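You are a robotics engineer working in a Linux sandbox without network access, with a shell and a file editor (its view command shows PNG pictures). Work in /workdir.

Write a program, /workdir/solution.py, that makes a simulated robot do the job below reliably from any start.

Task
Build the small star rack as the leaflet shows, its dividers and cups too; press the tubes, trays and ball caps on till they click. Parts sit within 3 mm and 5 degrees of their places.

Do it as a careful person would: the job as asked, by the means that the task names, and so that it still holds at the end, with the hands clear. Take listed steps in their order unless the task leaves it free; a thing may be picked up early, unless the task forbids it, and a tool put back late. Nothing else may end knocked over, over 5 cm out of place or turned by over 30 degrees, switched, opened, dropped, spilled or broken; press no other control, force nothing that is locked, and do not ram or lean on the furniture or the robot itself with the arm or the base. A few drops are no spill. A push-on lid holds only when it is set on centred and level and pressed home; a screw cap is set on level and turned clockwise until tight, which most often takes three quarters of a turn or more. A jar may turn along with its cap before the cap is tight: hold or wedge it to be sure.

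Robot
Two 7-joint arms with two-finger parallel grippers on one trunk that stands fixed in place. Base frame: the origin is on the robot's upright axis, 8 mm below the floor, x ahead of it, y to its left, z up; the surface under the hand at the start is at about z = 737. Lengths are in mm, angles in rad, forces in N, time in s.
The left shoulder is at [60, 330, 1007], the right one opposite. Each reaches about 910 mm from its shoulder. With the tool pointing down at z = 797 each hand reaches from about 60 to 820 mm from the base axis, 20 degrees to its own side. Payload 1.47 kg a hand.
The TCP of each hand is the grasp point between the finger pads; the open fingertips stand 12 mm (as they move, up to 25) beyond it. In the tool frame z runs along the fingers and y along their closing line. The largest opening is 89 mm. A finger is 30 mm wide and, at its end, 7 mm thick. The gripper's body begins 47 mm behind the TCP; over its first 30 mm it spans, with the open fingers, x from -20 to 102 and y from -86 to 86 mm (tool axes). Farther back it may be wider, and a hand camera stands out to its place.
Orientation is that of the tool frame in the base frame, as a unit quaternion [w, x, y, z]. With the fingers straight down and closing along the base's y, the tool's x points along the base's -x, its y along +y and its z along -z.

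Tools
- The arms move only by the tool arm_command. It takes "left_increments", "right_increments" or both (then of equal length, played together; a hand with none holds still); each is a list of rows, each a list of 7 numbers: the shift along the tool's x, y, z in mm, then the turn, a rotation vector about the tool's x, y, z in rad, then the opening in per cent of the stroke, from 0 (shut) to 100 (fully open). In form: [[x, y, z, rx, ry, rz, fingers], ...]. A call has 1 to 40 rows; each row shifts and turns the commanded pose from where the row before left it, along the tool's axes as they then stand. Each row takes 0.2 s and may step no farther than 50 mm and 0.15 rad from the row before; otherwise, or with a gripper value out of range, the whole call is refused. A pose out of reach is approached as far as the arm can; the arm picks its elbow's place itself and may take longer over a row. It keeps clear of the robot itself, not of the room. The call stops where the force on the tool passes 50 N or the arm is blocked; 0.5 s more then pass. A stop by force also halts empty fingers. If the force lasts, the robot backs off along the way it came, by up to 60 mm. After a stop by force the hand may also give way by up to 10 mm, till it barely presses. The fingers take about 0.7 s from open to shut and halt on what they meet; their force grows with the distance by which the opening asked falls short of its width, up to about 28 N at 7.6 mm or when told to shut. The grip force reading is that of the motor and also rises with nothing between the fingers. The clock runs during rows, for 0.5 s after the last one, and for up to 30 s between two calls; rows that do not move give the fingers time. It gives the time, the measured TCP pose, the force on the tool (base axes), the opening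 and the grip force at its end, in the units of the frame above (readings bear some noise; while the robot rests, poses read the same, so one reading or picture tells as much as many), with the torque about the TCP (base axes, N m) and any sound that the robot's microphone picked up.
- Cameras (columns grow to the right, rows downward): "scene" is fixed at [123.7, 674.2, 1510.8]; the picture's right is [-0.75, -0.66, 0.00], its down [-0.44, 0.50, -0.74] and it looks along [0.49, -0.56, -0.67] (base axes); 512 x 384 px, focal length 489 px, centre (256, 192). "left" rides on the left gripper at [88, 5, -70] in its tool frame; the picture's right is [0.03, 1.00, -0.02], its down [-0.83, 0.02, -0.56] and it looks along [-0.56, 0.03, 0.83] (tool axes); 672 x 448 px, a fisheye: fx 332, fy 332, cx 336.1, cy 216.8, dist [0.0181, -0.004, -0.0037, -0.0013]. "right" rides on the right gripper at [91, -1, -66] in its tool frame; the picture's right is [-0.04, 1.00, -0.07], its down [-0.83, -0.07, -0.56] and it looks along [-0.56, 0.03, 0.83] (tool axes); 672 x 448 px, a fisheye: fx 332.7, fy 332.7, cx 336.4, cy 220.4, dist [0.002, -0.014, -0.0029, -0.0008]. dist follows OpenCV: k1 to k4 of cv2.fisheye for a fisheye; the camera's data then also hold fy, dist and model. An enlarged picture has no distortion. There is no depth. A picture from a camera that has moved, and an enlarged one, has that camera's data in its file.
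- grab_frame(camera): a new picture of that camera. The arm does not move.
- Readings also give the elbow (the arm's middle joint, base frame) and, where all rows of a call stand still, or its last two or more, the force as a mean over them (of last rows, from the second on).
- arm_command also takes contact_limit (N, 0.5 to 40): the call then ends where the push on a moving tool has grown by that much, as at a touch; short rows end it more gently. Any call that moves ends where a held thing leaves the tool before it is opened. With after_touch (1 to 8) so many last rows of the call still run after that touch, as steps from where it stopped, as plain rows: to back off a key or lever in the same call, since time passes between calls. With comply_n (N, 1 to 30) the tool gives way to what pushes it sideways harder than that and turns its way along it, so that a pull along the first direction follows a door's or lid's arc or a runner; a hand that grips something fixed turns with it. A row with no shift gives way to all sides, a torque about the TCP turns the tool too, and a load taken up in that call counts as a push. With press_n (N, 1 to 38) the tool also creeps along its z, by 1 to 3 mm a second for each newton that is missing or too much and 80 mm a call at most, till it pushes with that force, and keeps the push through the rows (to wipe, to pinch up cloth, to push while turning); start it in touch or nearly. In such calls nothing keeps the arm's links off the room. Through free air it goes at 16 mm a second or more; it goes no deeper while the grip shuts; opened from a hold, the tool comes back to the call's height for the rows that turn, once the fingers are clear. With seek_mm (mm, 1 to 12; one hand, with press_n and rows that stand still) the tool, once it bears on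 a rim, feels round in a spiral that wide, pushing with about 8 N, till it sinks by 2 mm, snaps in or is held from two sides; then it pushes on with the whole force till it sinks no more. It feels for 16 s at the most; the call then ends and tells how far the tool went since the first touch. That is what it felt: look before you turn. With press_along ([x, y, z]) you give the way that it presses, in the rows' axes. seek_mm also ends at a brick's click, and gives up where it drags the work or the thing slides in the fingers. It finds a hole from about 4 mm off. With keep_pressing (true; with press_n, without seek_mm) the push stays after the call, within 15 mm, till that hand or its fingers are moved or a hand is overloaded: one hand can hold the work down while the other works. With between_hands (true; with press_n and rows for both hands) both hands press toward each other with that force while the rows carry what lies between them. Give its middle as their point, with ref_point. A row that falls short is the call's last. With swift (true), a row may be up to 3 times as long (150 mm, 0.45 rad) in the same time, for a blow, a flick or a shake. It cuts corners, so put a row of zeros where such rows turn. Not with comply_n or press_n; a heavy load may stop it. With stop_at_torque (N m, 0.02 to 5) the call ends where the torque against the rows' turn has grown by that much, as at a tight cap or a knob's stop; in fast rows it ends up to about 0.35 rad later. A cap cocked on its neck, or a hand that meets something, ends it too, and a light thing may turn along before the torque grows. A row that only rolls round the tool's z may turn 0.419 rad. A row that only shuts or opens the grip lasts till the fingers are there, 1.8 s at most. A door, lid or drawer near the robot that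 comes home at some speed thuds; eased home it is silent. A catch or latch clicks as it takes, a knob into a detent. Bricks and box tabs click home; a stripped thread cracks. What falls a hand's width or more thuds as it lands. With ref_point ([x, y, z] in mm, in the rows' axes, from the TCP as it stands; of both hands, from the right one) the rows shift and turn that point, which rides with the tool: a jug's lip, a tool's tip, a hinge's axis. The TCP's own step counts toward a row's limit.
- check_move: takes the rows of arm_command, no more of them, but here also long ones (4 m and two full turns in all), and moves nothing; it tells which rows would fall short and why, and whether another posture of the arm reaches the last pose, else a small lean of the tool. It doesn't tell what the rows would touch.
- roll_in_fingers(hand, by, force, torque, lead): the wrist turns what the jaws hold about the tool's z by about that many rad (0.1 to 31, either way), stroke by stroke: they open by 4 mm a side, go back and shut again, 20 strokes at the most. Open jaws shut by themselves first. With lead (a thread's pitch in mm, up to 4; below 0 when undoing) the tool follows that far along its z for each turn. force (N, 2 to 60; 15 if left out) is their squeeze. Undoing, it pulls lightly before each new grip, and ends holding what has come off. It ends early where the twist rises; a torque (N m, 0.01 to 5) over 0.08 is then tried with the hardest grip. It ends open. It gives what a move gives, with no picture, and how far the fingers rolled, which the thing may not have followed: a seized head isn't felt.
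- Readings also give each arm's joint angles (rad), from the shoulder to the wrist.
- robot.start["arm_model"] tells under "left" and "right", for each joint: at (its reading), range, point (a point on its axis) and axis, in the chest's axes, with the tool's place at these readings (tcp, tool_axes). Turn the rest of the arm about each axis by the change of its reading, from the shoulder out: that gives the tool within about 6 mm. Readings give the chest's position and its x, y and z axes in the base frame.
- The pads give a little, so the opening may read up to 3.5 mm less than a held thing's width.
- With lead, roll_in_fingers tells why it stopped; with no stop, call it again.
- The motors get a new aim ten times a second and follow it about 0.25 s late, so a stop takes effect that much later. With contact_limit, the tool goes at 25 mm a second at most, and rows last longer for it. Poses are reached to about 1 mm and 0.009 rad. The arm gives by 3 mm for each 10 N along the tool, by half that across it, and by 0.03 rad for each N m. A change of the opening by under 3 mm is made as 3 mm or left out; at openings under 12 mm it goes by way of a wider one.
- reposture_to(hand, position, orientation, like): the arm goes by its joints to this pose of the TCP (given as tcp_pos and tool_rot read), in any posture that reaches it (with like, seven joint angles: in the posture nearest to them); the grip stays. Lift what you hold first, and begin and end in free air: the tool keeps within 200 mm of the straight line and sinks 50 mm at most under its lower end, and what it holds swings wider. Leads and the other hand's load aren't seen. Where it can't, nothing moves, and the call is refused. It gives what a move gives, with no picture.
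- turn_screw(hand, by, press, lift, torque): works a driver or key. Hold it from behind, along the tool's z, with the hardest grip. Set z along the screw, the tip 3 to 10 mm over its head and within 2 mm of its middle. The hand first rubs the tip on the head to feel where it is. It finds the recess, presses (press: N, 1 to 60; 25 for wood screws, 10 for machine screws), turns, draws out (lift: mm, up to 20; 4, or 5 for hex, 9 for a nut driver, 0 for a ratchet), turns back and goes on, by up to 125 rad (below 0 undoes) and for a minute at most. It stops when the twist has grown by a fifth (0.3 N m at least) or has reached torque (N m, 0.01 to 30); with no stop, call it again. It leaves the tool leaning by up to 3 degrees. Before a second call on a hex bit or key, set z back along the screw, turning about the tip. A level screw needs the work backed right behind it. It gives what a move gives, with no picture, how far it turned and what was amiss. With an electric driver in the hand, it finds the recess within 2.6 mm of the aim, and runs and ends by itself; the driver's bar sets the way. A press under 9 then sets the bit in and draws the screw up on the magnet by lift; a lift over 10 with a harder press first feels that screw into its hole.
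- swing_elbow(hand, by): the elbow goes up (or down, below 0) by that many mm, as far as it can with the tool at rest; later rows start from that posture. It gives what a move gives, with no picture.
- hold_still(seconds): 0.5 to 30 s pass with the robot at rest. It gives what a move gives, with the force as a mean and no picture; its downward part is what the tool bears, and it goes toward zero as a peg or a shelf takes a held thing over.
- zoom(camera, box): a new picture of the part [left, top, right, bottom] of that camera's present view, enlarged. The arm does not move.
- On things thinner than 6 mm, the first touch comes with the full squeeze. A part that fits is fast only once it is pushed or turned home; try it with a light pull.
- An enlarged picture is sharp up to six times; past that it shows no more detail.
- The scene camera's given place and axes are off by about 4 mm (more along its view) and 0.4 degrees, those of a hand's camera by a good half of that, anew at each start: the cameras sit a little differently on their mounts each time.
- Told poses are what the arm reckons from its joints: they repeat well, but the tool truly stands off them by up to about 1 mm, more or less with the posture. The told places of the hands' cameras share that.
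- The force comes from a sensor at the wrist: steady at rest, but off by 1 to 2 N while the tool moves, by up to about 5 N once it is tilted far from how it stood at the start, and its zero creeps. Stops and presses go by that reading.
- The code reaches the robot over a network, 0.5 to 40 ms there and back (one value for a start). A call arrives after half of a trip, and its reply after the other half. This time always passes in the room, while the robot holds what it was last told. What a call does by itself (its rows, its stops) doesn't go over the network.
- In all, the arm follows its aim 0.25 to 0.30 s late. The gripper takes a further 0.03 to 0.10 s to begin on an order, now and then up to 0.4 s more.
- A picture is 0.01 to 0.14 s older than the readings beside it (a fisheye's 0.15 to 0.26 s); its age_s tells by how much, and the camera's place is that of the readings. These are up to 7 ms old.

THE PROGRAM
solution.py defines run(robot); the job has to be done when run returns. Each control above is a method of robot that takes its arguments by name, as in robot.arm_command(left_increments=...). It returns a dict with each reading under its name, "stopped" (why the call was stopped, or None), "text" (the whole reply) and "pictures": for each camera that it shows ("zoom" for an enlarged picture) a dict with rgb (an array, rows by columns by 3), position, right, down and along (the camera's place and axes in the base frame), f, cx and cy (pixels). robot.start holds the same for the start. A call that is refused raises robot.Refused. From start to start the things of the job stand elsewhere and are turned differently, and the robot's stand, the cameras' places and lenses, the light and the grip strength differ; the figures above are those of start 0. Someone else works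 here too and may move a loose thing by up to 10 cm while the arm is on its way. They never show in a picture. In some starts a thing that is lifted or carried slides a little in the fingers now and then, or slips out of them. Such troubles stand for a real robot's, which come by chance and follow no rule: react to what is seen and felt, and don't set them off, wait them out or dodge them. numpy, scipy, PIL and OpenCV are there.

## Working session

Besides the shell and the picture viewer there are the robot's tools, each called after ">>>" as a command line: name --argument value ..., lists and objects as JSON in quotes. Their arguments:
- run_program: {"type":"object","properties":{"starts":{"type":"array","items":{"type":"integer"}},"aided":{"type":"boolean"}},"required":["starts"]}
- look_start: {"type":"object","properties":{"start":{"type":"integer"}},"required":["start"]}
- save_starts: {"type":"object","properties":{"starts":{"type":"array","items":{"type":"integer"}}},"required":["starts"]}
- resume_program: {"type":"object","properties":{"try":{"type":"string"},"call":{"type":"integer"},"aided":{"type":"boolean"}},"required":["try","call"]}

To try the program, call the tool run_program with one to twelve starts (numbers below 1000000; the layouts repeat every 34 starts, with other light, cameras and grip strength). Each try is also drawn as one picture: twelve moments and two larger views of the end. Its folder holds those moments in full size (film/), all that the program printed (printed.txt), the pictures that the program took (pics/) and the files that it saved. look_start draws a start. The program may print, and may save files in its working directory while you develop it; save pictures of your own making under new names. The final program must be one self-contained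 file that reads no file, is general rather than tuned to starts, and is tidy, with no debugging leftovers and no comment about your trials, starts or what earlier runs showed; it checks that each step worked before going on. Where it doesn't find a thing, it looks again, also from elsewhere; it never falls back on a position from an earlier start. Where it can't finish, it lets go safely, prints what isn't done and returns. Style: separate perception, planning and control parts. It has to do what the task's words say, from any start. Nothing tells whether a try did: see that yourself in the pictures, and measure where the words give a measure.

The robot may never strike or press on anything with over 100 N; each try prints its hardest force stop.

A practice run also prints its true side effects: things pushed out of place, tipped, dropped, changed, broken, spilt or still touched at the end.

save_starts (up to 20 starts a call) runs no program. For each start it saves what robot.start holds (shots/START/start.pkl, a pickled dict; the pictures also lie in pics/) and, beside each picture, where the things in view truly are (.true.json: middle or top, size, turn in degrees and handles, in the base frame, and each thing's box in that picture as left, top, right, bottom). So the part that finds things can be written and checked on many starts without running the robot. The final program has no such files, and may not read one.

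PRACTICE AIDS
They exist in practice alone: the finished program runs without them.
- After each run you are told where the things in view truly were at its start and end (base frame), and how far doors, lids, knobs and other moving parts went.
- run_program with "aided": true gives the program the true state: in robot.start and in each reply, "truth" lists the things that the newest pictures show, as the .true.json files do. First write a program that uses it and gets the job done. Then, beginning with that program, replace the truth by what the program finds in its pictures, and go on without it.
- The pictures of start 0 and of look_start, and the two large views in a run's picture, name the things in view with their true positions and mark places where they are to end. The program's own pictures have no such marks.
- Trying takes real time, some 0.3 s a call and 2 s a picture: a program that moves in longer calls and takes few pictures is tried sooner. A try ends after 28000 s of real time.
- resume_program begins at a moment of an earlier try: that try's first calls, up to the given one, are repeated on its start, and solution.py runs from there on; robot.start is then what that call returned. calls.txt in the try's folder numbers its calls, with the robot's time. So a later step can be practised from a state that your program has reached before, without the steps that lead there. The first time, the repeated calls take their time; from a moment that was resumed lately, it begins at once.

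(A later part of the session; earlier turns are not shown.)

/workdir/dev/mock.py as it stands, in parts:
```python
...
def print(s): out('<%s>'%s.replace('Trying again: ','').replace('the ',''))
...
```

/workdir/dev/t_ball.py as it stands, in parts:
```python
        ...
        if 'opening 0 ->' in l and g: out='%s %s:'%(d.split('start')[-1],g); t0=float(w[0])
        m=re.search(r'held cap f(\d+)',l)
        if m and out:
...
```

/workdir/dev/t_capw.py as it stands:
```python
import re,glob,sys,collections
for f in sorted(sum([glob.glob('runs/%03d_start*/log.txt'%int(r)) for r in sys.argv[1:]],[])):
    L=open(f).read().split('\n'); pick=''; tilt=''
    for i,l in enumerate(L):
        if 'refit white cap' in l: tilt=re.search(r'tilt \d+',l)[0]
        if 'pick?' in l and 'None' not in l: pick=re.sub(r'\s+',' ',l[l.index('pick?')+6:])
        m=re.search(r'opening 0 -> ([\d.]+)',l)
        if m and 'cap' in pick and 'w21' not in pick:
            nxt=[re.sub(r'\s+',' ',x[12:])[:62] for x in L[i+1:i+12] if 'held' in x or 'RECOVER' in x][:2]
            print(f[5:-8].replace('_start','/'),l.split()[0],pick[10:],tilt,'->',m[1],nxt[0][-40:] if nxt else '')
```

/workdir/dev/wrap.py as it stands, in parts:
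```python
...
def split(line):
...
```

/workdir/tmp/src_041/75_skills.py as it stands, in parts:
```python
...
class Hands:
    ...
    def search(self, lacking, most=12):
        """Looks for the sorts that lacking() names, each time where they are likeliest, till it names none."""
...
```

>>> run_program --starts '[137,138,140,141,143,146,148,151,153,155]'

```text
start 137: the program ran to its end; ended at 1189 s after 838 calls; force stops 0; side effects: none; picture: runs/041_start137/film.png
truly, at the start (base frame, mm): pink star tray middle [578.0, 114.0, 760.0], turned 132.0 degrees; purple divider middle [345.0, 175.0, 751.0], turned -159.0 degrees; purple divider middle [314.0, 188.0, 751.0], turned -173.0 degrees; purple divider middle [383.0, 46.0, 751.0], turned -12.0 degrees; purple divider middle [327.0, 31.0, 751.0], turned 157.0 degrees; purple hanging cup middle [312.0, 434.0, 753.0], turned -66.0 degrees; purple hanging cup middle [378.0, -210.0, 753.0], turned 135.0 degrees; yellow star tray middle [516.0, 456.0, 760.0], turned 84.0 degrees; orange star tray middle [621.0, -220.0, 756.0], turned 139.0 degrees; white tube middle [420.0, -75.0, 765.0], turned 23.0 degrees; white tube middle [375.0, 312.0, 765.0], turned 146.0 degrees; white tube middle [463.0, -173.0, 765.0], turned 89.0 degrees; white tube middle [421.0, -115.0, 765.0], turned -70.0 degrees; blue tube middle [368.0, 403.0, 765.0], turned 36.0 degrees; blue tube middle [358.0, 482.0, 765.0], turned 158.0 degrees; blue tube middle [357.0, 376.0, 765.0], turned -19.0 degrees
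truly, at the end (base frame, mm): pink star tray middle [542.0, 44.0, 760.0], turned -97.0 degrees; purple divider middle [542.0, 44.0, 873.0], turned -97.0 degrees; purple divider middle [541.0, 44.0, 980.0], turned 83.0 degrees; purple divider middle [547.0, 84.0, 767.0], turned 82.0 degrees; purple divider middle [536.0, 4.0, 767.0], turned -97.0 degrees; purple hanging cup middle [555.0, 149.0, 969.0], turned 83.0 degrees; purple hanging cup middle [528.0, -60.0, 969.0], turned -97.0 degrees; yellow star tray middle [542.0, 44.0, 866.0], turned 83.0 degrees; orange star tray middle [542.0, 44.0, 972.0], turned 83.0 degrees; white tube middle [612.0, 124.0, 813.0], turned 54.0 degrees; white tube middle [493.0, 139.0, 813.0], turned 132.0 degrees; white tube middle [471.0, -36.0, 813.0], turned 104.0 degrees; white tube middle [590.0, -51.0, 813.0], turned -70.0 degrees; blue tube middle [493.0, 139.0, 919.0], turned -9.0 degrees; blue tube middle [471.0, -36.0, 919.0], turned 128.0 degrees; blue tube middle [612.0, 124.0, 919.0], turned 43.0 degrees
The rack is built.
wall 2129 sim 1189 cpu 148 calls 838

start 138: the program ran to its end; ended at 1001 s after 746 calls; force stops 0; side effects: none; picture: runs/041_start138/film.png
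truly, at the start (base frame, mm): pink star tray middle [625.0, -55.0, 769.0], turned -35.0 degrees; purple divider middle [449.0, 67.0, 761.0], turned 178.0 degrees; purple divider middle [402.0, 90.0, 761.0], turned -34.0 degrees; purple divider middle [443.0, -83.0, 761.0], turned 178.0 degrees; purple divider middle [393.0, -81.0, 761.0], turned -20.0 degrees; purple hanging cup middle [418.0, 312.0, 762.0], turned -54.0 degrees; purple hanging cup middle [394.0, -324.0, 762.0], turned -93.0 degrees; yellow star tray middle [611.0, 317.0, 766.0], turned 78.0 degrees; orange star tray middle [636.0, -310.0, 769.0], turned 48.0 degrees; white tube middle [457.0, -290.0, 774.0], turned 169.0 degrees; white tube middle [453.0, -367.0, 774.0], turned 72.0 degrees; white tube middle [507.0, 294.0, 774.0], turned 162.0 degrees; white tube middle [492.0, -251.0, 774.0], turned 161.0 degrees; blue tube middle [476.0, -179.0, 774.0], turned 63.0 degrees; blue tube middle [497.0, 357.0, 774.0], turned -48.0 degrees; blue tube middle [468.0, 175.0, 774.0], turned 75.0 degrees
truly, at the end (base frame, mm): pink star tray middle [553.0, -15.0, 769.0], turned -92.0 degrees; purple divider middle [552.0, -55.0, 777.0], turned -92.0 degrees; purple divider middle [553.0, -15.0, 883.0], turned -92.0 degrees; purple divider middle [555.0, 25.0, 777.0], turned 88.0 degrees; purple divider middle [553.0, -15.0, 989.0], turned -92.0 degrees; purple hanging cup middle [558.0, 90.0, 979.0], turned 88.0 degrees; purple hanging cup middle [551.0, -120.0, 979.0], turned -92.0 degrees; yellow star tray middle [553.0, -15.0, 876.0], turned 88.0 degrees; orange star tray middle [553.0, -15.0, 982.0], turned 88.0 degrees; white tube middle [490.0, -101.0, 823.0], turned 105.0 degrees; white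 tube middle [616.0, 71.0, 823.0], turned 147.0 degrees; white tube middle [610.0, -105.0, 823.0], turned 178.0 degrees; blue tube middle [490.0, -101.0, 929.0], turned 78.0 degrees; blue tube middle [497.0, 75.0, 929.0], turned -78.0 degrees; blue tube middle [610.0, -105.0, 929.0], turned 30.0 degrees; blue tube middle [616.0, 71.0, 929.0], turned 140.0 degrees
The rack is built.
wall 1874 sim 1001 cpu 110 calls 746

start 140: the program ran to its end; ended at 1395 s after 1003 calls; force stops 0; side effects: none; picture: runs/041_start140/film.png
truly, at the start (base frame, mm): pink star tray middle [537.0, -95.0, 768.0], turned -173.0 degrees; purple divider middle [343.0, -20.0, 764.0], turned 159.0 degrees; purple divider middle [308.0, -15.0, 764.0], turned 177.0 degrees; purple divider middle [309.0, -177.0, 764.0], turned 177.0 degrees; purple divider middle [280.0, -166.0, 764.0], turned 175.0 degrees; purple hanging cup middle [330.0, 268.0, 765.0], turned -86.0 degrees; purple hanging cup middle [281.0, -447.0, 765.0], turned -93.0 degrees; yellow star tray middle [495.0, -400.0, 772.0], turned -39.0 degrees; orange star tray middle [530.0, 142.0, 772.0], turned -98.0 degrees; white tube middle [365.0, -333.0, 777.0], turned 25.0 degrees; white tube middle [339.0, -382.0, 777.0], turned 67.0 degrees; white tube middle [383.0, 219.0, 777.0], turned -92.0 degrees; white tube middle [405.0, 246.0, 777.0], turned 122.0 degrees; blue tube middle [353.0, -282.0, 777.0], turned -160.0 degrees; blue tube middle [375.0, 90.0, 777.0], turned -2.0 degrees; blue tube middle [380.0, 155.0, 777.0], turned -66.0 degrees
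truly, at the end (base frame, mm): pink star tray middle [480.0, -70.0, 772.0], turned -94.0 degrees; purple divider middle [478.0, -110.0, 780.0], turned 86.0 degrees; purple divider middle [484.0, -31.0, 780.0], turned 86.0 degrees; purple divider middle [480.0, -71.0, 992.0], turned -94.0 degrees; purple divider middle [481.0, -70.0, 886.0], turned 86.0 degrees; purple hanging cup middle [487.0, 35.0, 982.0], turned 86.0 degrees; purple hanging cup middle [474.0, -175.0, 982.0], turned -94.0 degrees; yellow star tray middle [480.0, -70.0, 878.0], turned 86.0 degrees; orange star tray middle [480.0, -70.0, 984.0], turned -94.0 degrees; white tube middle [415.0, -154.0, 825.0], turned 57.0 degrees; white tube middle [534.0, -162.0, 825.0], turned 68.0 degrees; white tube middle [426.0, 22.0, 825.0], turned -121.0 degrees; white tube middle [546.0, 14.0, 825.0], turned 109.0 degrees; blue tube middle [534.0, -162.0, 931.0], turned -144.0 degrees; blue tube middle [426.0, 22.0, 931.0], turned -16.0 degrees; blue tube middle [546.0, 13.0, 931.0], turned -76.0 degrees
The rack is built.
wall 2432 sim 1395 cpu 183 calls 1003

start 141: the program ran to its end; ended at 1261 s after 883 calls; force stops 0; side effects: none; picture: runs/041_start141/film.png
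truly, at the start (base frame, mm): pink star tray middle [576.0, 120.0, 773.0], turned -90.0 degrees; purple divider middle [412.0, 156.0, 765.0], turned -24.0 degrees; purple divider middle [335.0, 147.0, 765.0], turned -7.0 degrees; purple divider middle [420.0, 26.0, 765.0], turned 178.0 degrees; purple divider middle [356.0, 1.0, 765.0], turned 148.0 degrees; purple hanging cup middle [392.0, 339.0, 766.0], turned -179.0 degrees; purple hanging cup middle [322.0, -213.0, 766.0], turned 98.0 degrees; yellow star tray middle [589.0, 350.0, 773.0], turned -1.0 degrees; orange star tray middle [593.0, -219.0, 773.0], turned -53.0 degrees; white tube middle [462.0, 253.0, 778.0], turned 171.0 degrees; white tube middle [429.0, -256.0, 778.0], turned -115.0 degrees; white tube middle [455.0, 391.0, 778.0], turned -91.0 degrees; white tube middle [416.0, -210.0, 778.0], turned 176.0 degrees; blue tube middle [451.0, -101.0, 778.0], turned -39.0 degrees; blue tube middle [429.0, -147.0, 778.0], turned 49.0 degrees; blue tube middle [466.0, 439.0, 778.0], turned 122.0 degrees
truly, at the end (base frame, mm): pink star tray middle [516.0, 53.0, 773.0], turned -93.0 degrees; purple divider middle [514.0, 13.0, 781.0], turned -93.0 degrees; purple divider middle [516.0, 53.0, 993.0], turned -92.0 degrees; purple divider middle [518.0, 93.0, 781.0], turned -93.0 degrees; purple divider middle [516.0, 53.0, 887.0], turned 87.0 degrees; purple hanging cup middle [520.0, 159.0, 983.0], turned 88.0 degrees; purple hanging cup middle [511.0, -52.0, 983.0], turned -92.0 degrees; yellow star tray middle [516.0, 53.0, 880.0], turned -93.0 degrees; orange star tray middle [516.0, 53.0, 986.0], turned -92.0 degrees; white tube middle [460.0, 144.0, 827.0], turned 156.0 degrees; white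 tube middle [452.0, -32.0, 827.0], turned -86.0 degrees; white tube middle [580.0, 139.0, 827.0], turned -121.0 degrees; white tube middle [572.0, -37.0, 827.0], turned -170.0 degrees; blue tube middle [572.0, -37.0, 933.0], turned -129.0 degrees; blue tube middle [452.0, -32.0, 933.0], turned 64.0 degrees; blue tube middle [580.0, 139.0, 933.0], turned 90.0 degrees
The rack is built.
wall 2194 sim 1261 cpu 133 calls 883

start 143: the program ran to its end; ended at 953 s after 723 calls; force stops 0; side effects: none; picture: runs/041_start143/film.png
truly, at the start (base frame, mm): pink star tray middle [554.0, -228.0, 773.0], turned 162.0 degrees; purple divider middle [426.0, -94.0, 765.0], turned -27.0 degrees; purple divider middle [397.0, -69.0, 765.0], turned 173.0 degrees; purple divider middle [430.0, -224.0, 765.0], turned 173.0 degrees; purple divider middle [364.0, -233.0, 765.0], turned -5.0 degrees; purple hanging cup middle [416.0, 172.0, 766.0], turned -6.0 degrees; purple hanging cup middle [363.0, -416.0, 766.0], turned -66.0 degrees; yellow star tray middle [632.0, 73.0, 773.0], turned -11.0 degrees; orange star tray middle [620.0, -445.0, 773.0], turned 74.0 degrees; white tube middle [439.0, -466.0, 778.0], turned -143.0 degrees; white tube middle [519.0, 122.0, 778.0], turned 126.0 degrees; white tube middle [460.0, -335.0, 778.0], turned -161.0 degrees; white tube middle [503.0, 195.0, 778.0], turned -3.0 degrees; blue tube middle [412.0, -499.0, 778.0], turned 24.0 degrees; blue tube middle [487.0, 74.0, 778.0], turned -17.0 degrees; blue tube middle [468.0, -386.0, 778.0], turned -56.0 degrees
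truly, at the end (base frame, mm): pink star tray middle [542.0, -118.0, 773.0], turned 84.0 degrees; purple divider middle [547.0, -78.0, 781.0], turned -96.0 degrees; purple divider middle [542.0, -117.0, 887.0], turned 84.0 degrees; purple divider middle [538.0, -157.0, 781.0], turned -96.0 degrees; purple divider middle [542.0, -118.0, 993.0], turned 84.0 degrees; purple hanging cup middle [553.0, -13.0, 983.0], turned 84.0 degrees; purple hanging cup middle [532.0, -223.0, 983.0], turned -96.0 degrees; yellow star tray middle [542.0, -118.0, 879.0], turned 84.0 degrees; orange star tray middle [542.0, -118.0, 986.0], turned 84.0 degrees; white tube middle [473.0, -199.0, 826.0], turned -113.0 degrees; white tube middle [593.0, -211.0, 826.0], turned 82.0 degrees; white tube middle [611.0, -36.0, 826.0], turned -131.0 degrees; blue tube middle [593.0, -211.0, 932.0], turned 54.0 degrees; blue tube middle [610.0, -36.0, 932.0], turned 13.0 degrees; blue tube middle [473.0, -199.0, 932.0], turned 98.0 degrees; white ball cap middle [610.0, -36.0, 1017.0], turned 56.0 degrees
The rack is built.
wall 1811 sim 953 cpu 101 calls 723

start 146: the program ran to its end; ended at 1296 s after 902 calls; force stops 0; side effects: none; picture: runs/041_start146/film.png
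truly, at the start (base frame, mm): pink star tray middle [551.0, -22.0, 773.0], turned -55.0 degrees; purple divider middle [399.0, 104.0, 764.0], turned 167.0 degrees; purple divider middle [361.0, 95.0, 764.0], turned 173.0 degrees; purple divider middle [375.0, -41.0, 764.0], turned 160.0 degrees; purple divider middle [330.0, -48.0, 764.0], turned 171.0 degrees; purple hanging cup middle [422.0, 336.0, 766.0], turned -2.0 degrees; purple hanging cup middle [306.0, -274.0, 766.0], turned -79.0 degrees; yellow star tray middle [568.0, 245.0, 773.0], turned -90.0 degrees; orange star tray middle [555.0, -348.0, 769.0], turned 18.0 degrees; white tube middle [427.0, -222.0, 778.0], turned 129.0 degrees; white tube middle [474.0, 336.0, 778.0], turned 174.0 degrees; white tube middle [414.0, -333.0, 778.0], turned 83.0 degrees; white tube middle [389.0, -186.0, 778.0], turned 94.0 degrees; blue tube middle [460.0, 271.0, 778.0], turned -77.0 degrees; blue tube middle [464.0, 307.0, 778.0], turned -14.0 degrees; blue tube middle [464.0, 174.0, 778.0], turned 113.0 degrees
truly, at the end (base frame, mm): pink star tray middle [521.0, -20.0, 773.0], turned -83.0 degrees; purple divider middle [517.0, 20.0, 780.0], turned 97.0 degrees; purple divider middle [527.0, -59.0, 780.0], turned 97.0 degrees; purple divider middle [522.0, -20.0, 886.0], turned 97.0 degrees; purple divider middle [521.0, -20.0, 993.0], turned 97.0 degrees; purple hanging cup middle [510.0, 85.0, 982.0], turned 97.0 degrees; purple hanging cup middle [535.0, -124.0, 982.0], turned -83.0 degrees; yellow star tray middle [521.0, -20.0, 879.0], turned -83.0 degrees; orange star tray middle [521.0, -20.0, 985.0], turned 97.0 degrees; white tube middle [473.0, -114.0, 826.0], turned 144.0 degrees; white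 tube middle [570.0, 75.0, 826.0], turned 146.0 degrees; white tube middle [451.0, 60.0, 826.0], turned 128.0 degrees; white tube middle [592.0, -100.0, 826.0], turned 93.0 degrees; blue tube middle [451.0, 61.0, 932.0], turned -108.0 degrees; blue tube middle [570.0, 75.0, 932.0], turned -44.0 degrees; blue tube middle [592.0, -100.0, 932.0], turned 82.0 degrees
The rack is built.
wall 2298 sim 1296 cpu 156 calls 902

start 148: the program ran to its end; ended at 1168 s after 834 calls; force stops 0; side effects: none; picture: runs/041_start148/film.png
truly, at the start (base frame, mm): pink star tray middle [570.0, 30.0, 770.0], turned -118.0 degrees; purple divider middle [399.0, 81.0, 761.0], turned -179.0 degrees; purple divider middle [360.0, 63.0, 761.0], turned 178.0 degrees; purple divider middle [400.0, -69.0, 761.0], turned -180.0 degrees; purple divider middle [350.0, -69.0, 761.0], turned -180.0 degrees; purple hanging cup middle [369.0, 296.0, 763.0], turned 179.0 degrees; purple hanging cup middle [348.0, -365.0, 763.0], turned 38.0 degrees; yellow star tray middle [587.0, -202.0, 770.0], turned 165.0 degrees; orange star tray middle [575.0, 284.0, 770.0], turned -83.0 degrees; white tube middle [440.0, 237.0, 775.0], turned 106.0 degrees; white tube middle [422.0, -208.0, 775.0], turned 86.0 degrees; white tube middle [443.0, 288.0, 775.0], turned -37.0 degrees; white tube middle [417.0, -253.0, 775.0], turned -120.0 degrees; blue tube middle [420.0, -348.0, 775.0], turned -126.0 degrees; blue tube middle [436.0, 339.0, 775.0], turned -106.0 degrees; blue tube middle [419.0, -299.0, 775.0], turned -113.0 degrees
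truly, at the end (base frame, mm): pink star tray middle [517.0, -1.0, 770.0], turned 91.0 degrees; purple divider middle [518.0, -40.0, 777.0], turned 91.0 degrees; purple divider middle [517.0, -1.0, 990.0], turned 91.0 degrees; purple divider middle [516.0, 40.0, 777.0], turned -89.0 degrees; purple divider middle [518.0, -1.0, 884.0], turned -89.0 degrees; purple hanging cup middle [516.0, 105.0, 980.0], turned 91.0 degrees; purple hanging cup middle [519.0, -106.0, 980.0], turned -89.0 degrees; yellow star tray middle [517.0, -1.0, 876.0], turned -89.0 degrees; orange star tray middle [517.0, -1.0, 982.0], turned -89.0 degrees; white tube middle [576.0, 88.0, 823.0], turned 92.0 degrees; white tube middle [579.0, -88.0, 823.0], turned 101.0 degrees; white tube middle [459.0, -90.0, 823.0], turned -82.0 degrees; white tube middle [456.0, 86.0, 823.0], turned -75.0 degrees; blue tube middle [456.0, 86.0, 929.0], turned -81.0 degrees; blue tube middle [576.0, 89.0, 929.0], turned -136.0 degrees; blue tube middle [579.0, -87.0, 929.0], turned -98.0 degrees
The rack is built.
wall 2124 sim 1168 cpu 113 calls 834

start 151: the program ran to its end; ended at 1160 s after 829 calls; force stops 0; side effects: none; picture: runs/041_start151/film.png
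truly, at the start (base frame, mm): pink star tray middle [572.0, 57.0, 774.0], turned -156.0 degrees; purple divider middle [441.0, 44.0, 766.0], turned -160.0 degrees; purple divider middle [391.0, 45.0, 766.0], turned -167.0 degrees; purple divider middle [460.0, -110.0, 766.0], turned -169.0 degrees; purple divider middle [420.0, -90.0, 766.0], turned 179.0 degrees; purple hanging cup middle [383.0, 301.0, 767.0], turned 165.0 degrees; purple hanging cup middle [434.0, -314.0, 767.0], turned 13.0 degrees; yellow star tray middle [589.0, 351.0, 771.0], turned 91.0 degrees; orange star tray middle [702.0, -278.0, 774.0], turned -22.0 degrees; white tube middle [525.0, -219.0, 779.0], turned 162.0 degrees; white tube middle [560.0, -293.0, 779.0], turned 156.0 degrees; white tube middle [469.0, 261.0, 779.0], turned -146.0 degrees; white tube middle [469.0, 351.0, 779.0], turned -77.0 degrees; blue tube middle [462.0, 176.0, 779.0], turned 108.0 degrees; blue tube middle [521.0, -250.0, 779.0], turned 48.0 degrees; blue tube middle [473.0, 216.0, 779.0], turned -132.0 degrees
truly, at the end (base frame, mm): pink star tray middle [566.0, -7.0, 774.0], turned -84.0 degrees; purple divider middle [571.0, -47.0, 782.0], turned -84.0 degrees; purple divider middle [566.0, -7.0, 888.0], turned -84.0 degrees; purple divider middle [562.0, 33.0, 782.0], turned -84.0 degrees; purple divider middle [567.0, -7.0, 994.0], turned 96.0 degrees; purple hanging cup middle [554.0, 98.0, 984.0], turned 97.0 degrees; purple hanging cup middle [579.0, -112.0, 984.0], turned -83.0 degrees; yellow star tray middle [566.0, -7.0, 881.0], turned 96.0 degrees; orange star tray middle [566.0, -7.0, 987.0], turned 97.0 degrees; white tube middle [636.0, -88.0, 827.0], turned -168.0 degrees;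 white tube middle [516.0, -101.0, 827.0], turned -175.0 degrees; white tube middle [616.0, 87.0, 827.0], turned -161.0 degrees; white tube middle [497.0, 74.0, 827.0], turned -107.0 degrees; blue tube middle [497.0, 74.0, 934.0], turned 94.0 degrees; blue tube middle [636.0, -88.0, 934.0], turned -26.0 degrees; blue tube middle [616.0, 87.0, 934.0], turned -56.0 degrees
The rack is built.
wall 2079 sim 1160 cpu 129 calls 829

start 153: the program ran to its end; ended at 1176 s after 844 calls; force stops 0; side effects: none; picture: runs/041_start153/film.png
truly, at the start (base frame, mm): pink star tray middle [659.0, -124.0, 768.0], turned 25.0 degrees; purple divider middle [453.0, -23.0, 759.0], turned 176.0 degrees; purple divider middle [389.0, -35.0, 759.0], turned 179.0 degrees; purple divider middle [427.0, -148.0, 759.0], turned -178.0 degrees; purple divider middle [393.0, -162.0, 759.0], turned 176.0 degrees; purple hanging cup middle [427.0, 238.0, 761.0], turned 89.0 degrees; purple hanging cup middle [366.0, -484.0, 761.0], turned 127.0 degrees; yellow star tray middle [619.0, 169.0, 768.0], turned 85.0 degrees; orange star tray middle [622.0, -452.0, 764.0], turned 34.0 degrees; white tube middle [461.0, -312.0, 773.0], turned -177.0 degrees; white tube middle [515.0, 163.0, 773.0], turned -82.0 degrees; white tube middle [446.0, -439.0, 773.0], turned 42.0 degrees; white tube middle [457.0, -407.0, 773.0], turned 2.0 degrees; blue tube middle [480.0, -275.0, 773.0], turned 38.0 degrees; blue tube middle [500.0, 211.0, 773.0], turned 4.0 degrees; blue tube middle [514.0, 267.0, 773.0], turned -178.0 degrees
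truly, at the end (base frame, mm): pink star tray middle [553.0, -37.0, 768.0], turned 87.0 degrees; purple divider middle [556.0, 3.0, 775.0], turned -93.0 degrees; purple divider middle [553.0, -37.0, 882.0], turned -93.0 degrees; purple divider middle [551.0, -77.0, 775.0], turned -93.0 degrees; purple divider middle [553.0, -37.0, 988.0], turned -93.0 degrees; purple hanging cup middle [559.0, 68.0, 978.0], turned 87.0 degrees; purple hanging cup middle [548.0, -142.0, 978.0], turned -93.0 degrees; yellow star tray middle [553.0, -37.0, 874.0], turned 87.0 degrees; orange star tray middle [553.0, -37.0, 980.0], turned 87.0 degrees; white tube middle [608.0, -128.0, 821.0], turned -162.0 degrees; white tube middle [618.0, 47.0, 821.0], turned -82.0 degrees; white tube middle [488.0, -121.0, 821.0], turned 81.0 degrees; white tube middle [499.0, 54.0, 821.0], turned 62.0 degrees; blue tube middle [608.0, -128.0, 927.0], turned 54.0 degrees; blue tube middle [618.0, 48.0, 927.0], turned 94.0 degrees; blue tube middle [498.0, 54.0, 927.0], turned 153.0 degrees
The rack is built.
wall 2114 sim 1176 cpu 132 calls 844

start 155: the program ran to its end; ended at 1352 s after 930 calls; force stops 0; side effects: none; picture: runs/041_start155/film.png
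truly, at the start (base frame, mm): pink star tray middle [683.0, -33.0, 770.0], turned 8.0 degrees; purple divider middle [515.0, 89.0, 761.0], turned 175.0 degrees; purple divider middle [465.0, 93.0, 761.0], turned 175.0 degrees; purple divider middle [502.0, -61.0, 761.0], turned 175.0 degrees; purple divider middle [473.0, -45.0, 761.0], turned 166.0 degrees; purple hanging cup middle [492.0, 345.0, 763.0], turned 173.0 degrees; purple hanging cup middle [410.0, -337.0, 763.0], turned -84.0 degrees; yellow star tray middle [709.0, 209.0, 770.0], turned 98.0 degrees; orange star tray middle [737.0, -242.0, 766.0], turned -71.0 degrees; white tube middle [515.0, -255.0, 775.0], turned 58.0 degrees; white tube middle [543.0, -264.0, 775.0], turned 174.0 degrees; white tube middle [562.0, 237.0, 775.0], turned 161.0 degrees; white tube middle [598.0, 345.0, 775.0], turned 83.0 degrees; blue tube middle [503.0, -194.0, 775.0], turned -81.0 degrees; blue tube middle [538.0, 206.0, 775.0], turned 107.0 degrees; blue tube middle [590.0, 298.0, 775.0], turned -142.0 degrees
truly, at the end (base frame, mm): pink star tray middle [597.0, -15.0, 770.0], turned 85.0 degrees; purple divider middle [598.0, -15.0, 884.0], turned 85.0 degrees; purple divider middle [597.0, -16.0, 990.0], turned 85.0 degrees; purple divider middle [601.0, 24.0, 777.0], turned -95.0 degrees; purple divider middle [594.0, -55.0, 777.0], turned -95.0 degrees; purple hanging cup middle [607.0, 90.0, 980.0], turned 85.0 degrees; purple hanging cup middle [590.0, -120.0, 980.0], turned -95.0 degrees; yellow star tray middle [597.0, -15.0, 876.0], turned 85.0 degrees; orange star tray middle [597.0, -15.0, 982.0], turned -95.0 degrees; white tube middle [530.0, -98.0, 823.0], turned 72.0 degrees; white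 tube middle [650.0, -108.0, 823.0], turned -171.0 degrees; white tube middle [665.0, 67.0, 823.0], turned 113.0 degrees; blue tube middle [650.0, -108.0, 929.0], turned -153.0 degrees; blue tube middle [545.0, 77.0, 929.0], turned 91.0 degrees; blue tube middle [665.0, 67.0, 929.0], turned 172.0 degrees; blue tube middle [530.0, -98.0, 929.0], turned 108.0 degrees
The rack is built.
wall 2347 sim 1352 cpu 144 calls 930
```

```bash
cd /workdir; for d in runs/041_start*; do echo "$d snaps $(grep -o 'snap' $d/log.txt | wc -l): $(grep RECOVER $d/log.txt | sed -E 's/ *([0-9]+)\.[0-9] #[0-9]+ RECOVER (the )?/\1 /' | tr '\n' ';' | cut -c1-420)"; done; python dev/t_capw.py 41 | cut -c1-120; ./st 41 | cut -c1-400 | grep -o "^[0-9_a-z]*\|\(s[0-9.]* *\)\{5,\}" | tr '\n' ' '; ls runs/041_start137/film
```

```text
runs/041_start137 snaps 14: 94 white cap is not in the left hand;612 orange tray is not in the right hand;1100 purple cup is not in the right hand;
runs/041_start138 snaps 14: 907 purple cup is not in the right hand;
runs/041_start140 snaps 14: 695 purple divider is not in the right hand;736 purple divider does not lie as it seemed to;1022 white cap is not in the left hand;
runs/041_start141 snaps 14: 89 pink tray is not in the right hand;843 white cap is not in the right hand;879 white cap is not in the left hand;
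runs/041_start143 snaps 14: 
runs/041_start146 snaps 14: 110 pink tray does not lie as it seemed to;429 purple divider is not in the left hand;745 white cap is not in the left hand;881 white cap can't be put down as it is held;1050 white cap is not in the right hand;
runs/041_start148 snaps 14: 715 orange tray does not lie as it seemed to;
runs/041_start151 snaps 14: 
runs/041_start153 snaps 14: 
runs/041_start155 snaps 14: 796 purple divider is not in the right hand;
041/140 903.4 [ 281. -385. 751.] right grasp 6 w30 lean 28 slant 0.11 cost 7.2 tilt 83 -> 29.1 144 moved [-0.1 0.1 2.2] 
041/140 1018.9 [360. 131. 751.] left grasp 1 w30 lean 3 slant 0.06 cost 4.3 tilt 83 -> 29.1  (left hand): the held thing
041/140 1110.3 [ 217. -220. 743.] right grasp 0 w28 lean 35 slant 0.08 cost 8.7 tilt 83 -> 27.9 238 moved [-0.2 -0.1 0.8
041/141 450.9 [419. 285. 753.] left grasp 1 w30 lean 28 slant -0.11 cost 8.2 tilt 83 -> 29.1 142 moved [-1. -0. 1.5] r[-
041/141 1004.1 [356. 277. 753.] left grasp 0 w30 lean 15 slant 0.06 cost 4.3 tilt 83 -> 29.1 144 moved [-0.6 -0.1 1.2] r
041/141 1110.4 [503. -84. 753.] right grasp 1 w28 lean 25 slant -0.08 cost 5.7 tilt 83 -> 28.2 166 moved [-0.6 -0.1 1.1]
041/146 975.9 [301. -24. 748.] right grasp 1 w28 lean 4 slant -0.06 cost 5.9 tilt 124 -> 28.1 144 moved [-1.7 0.1 1.5] r
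041/146 1142.3 [449. 86. 752.] left grasp 0 w30 lean 30 slant -0.06 cost 7.3 tilt 83 -> 29.5 144 moved [-0.5 -0. 1.8] r[
041/148 998.2 [ 297. -171. 746.] right grasp 10 w28 lean 36 slant 0.34 cost 9.9 tilt 158 -> 27.9 220 moved [0.6 0.1 0.1]
041/151 894.8 [ 603. -415. 746.] right grasp 3 w30 lean 3 slant -0.06 cost 5.3 tilt 83 -> 29.6 144 moved [-2.8 0.2 1.6] 
041/153 825.6 [ 353. -229. 748.] right grasp 1 w28 lean 7 slant 0.08 cost 4.4 tilt 83 -> 27.7 148 moved [-1.9 -0.1 1.7] 
041/155 1021.6 [598. 238. 749.] left grasp 1 w30 lean 2 slant -0.03 cost 3.8 tilt 83 -> 28.9 n200 moved [ 0.6 0. -0.2] r
137 138 140 s10s10s10s10s9s10s10s9s10s9s9s10s. 141 s11s11s11s11s. 143 146 148 s10s10s11s10s. 151 153 s6s7s7s7s. 155 00_0s.png
01_39s.png
02_103s.png
03_149s.png
04_209s.png
05_297s.png
06_370s.png
07_513s.png
08_709s.png
09_880s.png
10_1031s.png
11_1189s.png
```

```bash
cd /workdir && cat > dev/t_entry.py <<'E'
"""entries that needed many tries: t_entry.py MIN RUN..."""
import re,glob,sys,collections
H=collections.defaultdict(collections.Counter)
for f in sorted(sum([glob.glob('runs/%03d_start*/log.txt'%int(r)) for r in sys.argv[2:]],[])):
    n=0; step=''
    for l in open(f):
        if '== STEP' in l: step=' '.join(l.split()[4:7])
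        if 'pick?' in l and 'None' not in l: pick=re.search(r'(left|right) grasp.*lean \d+',l)[0]
        if l.endswith(' SEAT\n'): n=0; t0=l.split()[0]
        if ' settle ' in l: n+=1
        if (l.endswith('FINISH\n') or 'RECOVER' in l) and n:
            H[step][n]+=1
            if n>=int(sys.argv[1]): print(f[5:-8],step,n,t0,l.split()[0],pick)
            n=0
for k in sorted(H): print(k,sorted(H[k].items()))
E
python dev/t_entry.py 4 39 40 41
```

```text
039_start35 8 purple divider 7 686.9 755.4 left grasp 4 w3 lean 15
039_start37 6 blue tube 4 569.4 606.6 left grasp 2 w16 lean 0
039_start41 6 blue tube 5 701.8 749.5 right grasp 3 w16 lean 15
039_start41 9 white cap 4 975.0 1033.5 left grasp 12 w21 lean 41
039_start48 6 blue tube 5 603.4 648.1 right grasp 1 w16 lean 15
039_start49 6 blue tube 5 448.3 495.0 right grasp 2 w16 lean 0
039_start50 3 white tube 4 311.6 347.6 left grasp 1 w16 lean 15
039_start50 5 purple divider 4 423.0 464.1 right grasp 3 w3 lean 0
040_start104 5 purple divider 5 435.9 492.0 left grasp 3 w3 lean 0
040_start104 9 white cap 6 1002.8 1078.8 left grasp 13 w21 lean 33
040_start114 3 white tube 5 193.3 236.2 left grasp 2 w16 lean 0
040_start114 3 white tube 10 327.4 410.3 left grasp 2 w16 lean 0
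040_start114 5 purple divider 5 533.5 583.9 right grasp 3 w3 lean 0
040_start120 3 white tube 5 254.3 295.5 left grasp 2 w16 lean 0
041_start140 9 white cap 13 1158.8 1302.7 right grasp 12 w21 lean 41
041_start141 3 white tube 5 270.4 315.4 left grasp 2 w16 lean 0
041_start148 3 white tube 5 352.7 403.2 left grasp 2 w16 lean 0
041_start153 9 white cap 5 869.4 927.7 right grasp 11 w21 lean 49
041_start155 3 white tube 4 382.5 423.2 right grasp 2 w16 lean 0
10 purple cup [(1, 53), (2, 1)]
2 purple divider [(1, 57), (2, 1)]
3 white tube [(1, 90), (2, 15), (3, 3), (4, 2), (5, 4), (10, 1)]
4 yellow tray [(1, 29)]
5 purple divider [(1, 24), (2, 2), (4, 1), (5, 2)]
6 blue tube [(1, 96), (2, 7), (3, 7), (4, 1), (5, 3)]
7 orange tray [(1, 29)]
8 purple divider [(1, 26), (2, 1), (7, 1)]
9 white cap [(1, 102), (2, 5), (4, 1), (5, 1), (6, 1), (13, 1)]
```

```bash
cd /workdir && W=112 ./lg 40 114 327 411 | grep -v "rack f" | cut -d' ' -f4- | paste - - - | cut -c1-230 | head -12; echo;  W=120 ./lg 41 140 1158 1303 | grep -v "rack f\|register" | cut -d' ' -f4- | sed 's/held cap //; s/moved //' | awk '{printf "%s | ", $0} /feel/{print ""}' | cut -c1-250
```

```text
held tube f45 s0.82 n344 moved [-0.8 0.1 0.2] r[0.9 0.2 -0.]	SEAT	held tube f47 s0.87 n343 moved [0.3 0 -0.2] r[-0.1 -0.1 -0.]
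settle 3 [0.1 0.3 2.1] r[0 0.1 -0.2]	feel l 10.0 left 11.0 off [1.4 -0.1 10.9] r[0 0.1 -0.2] F [0 0.2 -0.3]	held tube f49 s0.88 n342 moved [0 0.1 -0.] r[-0.1 -0.2 -0.]
settle 3 [0.1 -0.2 2.7] r[-0.3 0.3 -0.]	feel l 10.0 left 11.0 off [1 -0.2 11.] r[-0.2 0.3 -0.] F [0.1 0.2 -0.1]	held tube f51 s0.88 n342 moved [0 0 0.] r[-0.1 0 -0.]
settle 4 [0.2 0.1 1.2] r[-0.1 -0.3 -0.]	feel l 10.0 left 11.6 off [0.9 -0.5 11.5] r[-0.1 -0.3 -0.] F [0.1 0.3 0.]	held tube f53 s0.89 n342 moved [0.1 -0.1 -0.] r[-0.1 0 0.]
settle 5 [0 0.1 -0.] r[0.3 -0.2 0.]	feel l 10.0 left 12.2 off [1.1 -0.1 12.2] r[0.2 -0.3 0.] F [0.2 0.2 -0.2]	held tube f55 s0.89 n342 moved [0 0.1 -0.] r[0 -0.1 -0.]
settle 7 [0.3 0 0.1] r[0.2 -0.2 0.]	feel l 10.0 left 10.9 off [0.7 -0.2 10.8] r[0.2 -0.2 0.1] F [-0.1 0 0.]	held tube f57 s0.88 n341 moved [0 0 0.1] r[0 -0.9 -0.]
settle 3 [-0.1 0.1 1.7] r[-0.1 0.1 -0.]	feel l 10.0 left 10.8 off [0.7 -1 10.7] r[0 0.1 -0.] F [0.2 0.3 -0.3]	held tube f59 s0.90 n340 moved [0 0 -0.2] r[-0.1 0 -0.]
settle 7 [0.1 0.4 0.3] r[0 -0.5 -0.]	feel l 10.0 left 11.0 off [0.4 0.4 11.] r[-0.2 0.2 -0.] F [0.2 0.1 -0.2]	held tube f61 s0.88 n340 moved [0 0 -0.] r[0.1 -0.1 -0.]
settle 4 [0.2 -0.2 1.3] r[0.1 -0.2 -0.]	feel l 10.0 left 11.4 off [1 -0.3 11.4] r[0.1 -0.2 -0.] F [0 0.2 0.4]	held tube f63 s0.89 n338 moved [0.1 0 -0.2] r[0 -0.1 -0.]
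settle 3 [0.1 0.1 1.8] r[0.4 0 0.]	feel l 10.0 left 12.5 off [1 -0.1 12.5] r[0 -0.2 -0.] F [0.2 0.4 0.7]	held tube f65 s0.88 n338 moved [-0.1 0 0.] r[0 0.1 -0.]
settle 3 [0.3 0 2.1] r[0.1 -0.1 -0.]	feel l 10.0 left 0.0 off [-0.3 -1.4 2.4] r[0.1 -0.1 -0.] F [-1 1.2 5.]	held tube f66 s0.88 n340 moved [0.1 0 -0.] r[-0.1 0 -0.]
FINISH	PRESS	

cap f146 s0.72 n210 [1.5 0.1 -1.9] r[2 5.6 -0.9] |  | cap f148 s0.82 n214 [2.2 -1.7 -2.6] r[100.8 -3.6 91.8] | cap f149 s0.87 n160 [0.1 -1.9 -1.] r[90.9 -5.6 91.8] | cap f151 s0.84 n214 [1.2 -0.1 -0.4] r[121.7 0.3 121.8] | cap f152 s0.72 n275 [1.2 -0
```

```bash
cd /workdir && ./mk final && wc solution.py && sed -n 1,40p solution.py && grep -n "open(\|pickle\|imwrite\|import \|print(" solution.py && grep -n "#" solution.py | grep -v "# ====" | cut -c1-175 && python -m pyflakes solution.py 2>&1 | head
```

```text
  3016  19832 155798 solution.py
"""Builds the small star rack with two arms, step by step as its leaflet shows.

GEOMETRY and MODELS   poses and shapes; the kit, the leaflet's steps and the hand
PERCEPTION            finds the board and the parts by their colours, and fits the models' edges to the hands' pictures
PLANNING              reach, room, routes, grasps and places; moves nothing
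CONTROL               one arm's moves, and the skills made of them: look, take, seat, press till it clicks
THE JOB               takes the steps in their order, checks each, and recovers from what goes wrong
"""

import functools
import itertools
import math

import cv2
import numpy as np
from scipy import ndimage
from scipy.optimize import linear_sum_assignment
from scipy.spatial.transform import Rotation

# ======================================================================================
# GEOMETRY: poses are 4x4 matrices, lengths are in mm, angles in rad
# ======================================================================================

X, Y, Z = np.eye(3)
DEG = math.pi / 180


def pose(place=(0, 0, 0), axes=None):
    result = np.eye(4)
    result[:3, 3] = place
    if axes is not None:
        result[:3, :3] = axes
    return result


def turn(vector):
    """Rotation matrix of a rotation vector."""
    return cv2.Rodrigues(np.array(vector, float))[0]


10:import functools
11:import itertools
12:import math
14:import cv2
15:import numpy as np
16:from scipy import ndimage
17:from scipy.optimize import linear_sum_assignment
18:from scipy.spatial.transform import Rotation
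2806:            print(f"A {part} was pressed and looks to be in its place, but no click was heard.")
2988:                print(f"Trying again: {new}.")
3004:                    print(f"While leaving: {trouble}.")
3012:        print(f"Stopped: {trouble}.")
3016:    print("Steps not done: " + ", ".join(undone) if undone else "The rack is built.")
21:# GEOMETRY: poses are 4x4 matrices, lengths are in mm, angles in rad
256:# MODELS: the kit and the hand. A part's origin is the middle of its foot, its z points up.
375:# The moves that bring each kind onto itself.
418:# What the kit holds, with the parts that are easiest to tell apart first.
464:# PERCEPTION: pictures, and the fitting of a shape's edges to them
704:# PERCEPTION: finding the board and the parts in pictures from above
749:# The ways that each kind may rest on a floor, its middle over the origin, and after what turn each looks the same.
757:# Points of each kind that show its colour from most sides.
1008:# PERCEPTION: parts that have fallen, and may lie or lean in any way
1088:# PERCEPTION: what is known of the table, and keeping it up to date
1091:# The support of a fit that tells that a part is there, and of one that leaves no doubt about how it lies.
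1093:# How far (mm) any point of a part may seem to be from its place in the rack, with the errors of the pictures.
1320:# PLANNING: what an arm can reach
1324:JOINT_GIVE = np.array([0.6, 0.6, 1.15, 1.15, 1.15, 1.45, 1.45]) * 1e-6  # rad for each N mm
1325:# The forearm bulges to its left, and the robot may let the wrist and the elbow sway outward by this much.
1428:# PLANNING: room for the hand, and routes through free air
1519:# How far the fingers, the wrist and the camera may go over to the other arm's side; near the trunk it is less.
1521:# Margins to the side (mm), each with the cost of having less.
1583:# Margins (mm) of a route, each with the longest row that keeps within it and with how far from the ends it holds.
1640:# PLANNING: grasps, places to put things, and poses to press and to look from
1678:# A round part that lies is taken with a corner of the pads, by a tool that leans as far as it will over the seat.
1708:# Where a part that lies awkwardly may be pinched to move it: a point, the closing line and the width.
1919:# A cap that stands on its ball can't be laid flat with one grasp; let go aslant, it rolls over by itself.
2190:# CONTROL: one arm with its hand and camera
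2362:# CONTROL: looking, taking, putting and pressing
2365:# Half the width (mm) of an enlarged picture of each kind, and how far over its seat each first meets the rack.
2369:# The force (N) under which the chamfers guide each kind in, and where to aim, try after try, if they don't:
2370:# mm along the pads, where the hand's camera is least sure, mm across them, and degrees about the upright.
2374:# Where to press each push fit, one spot after the other till it clicks.
2813:# THE JOB
python3.13: No module named pyflakes
```

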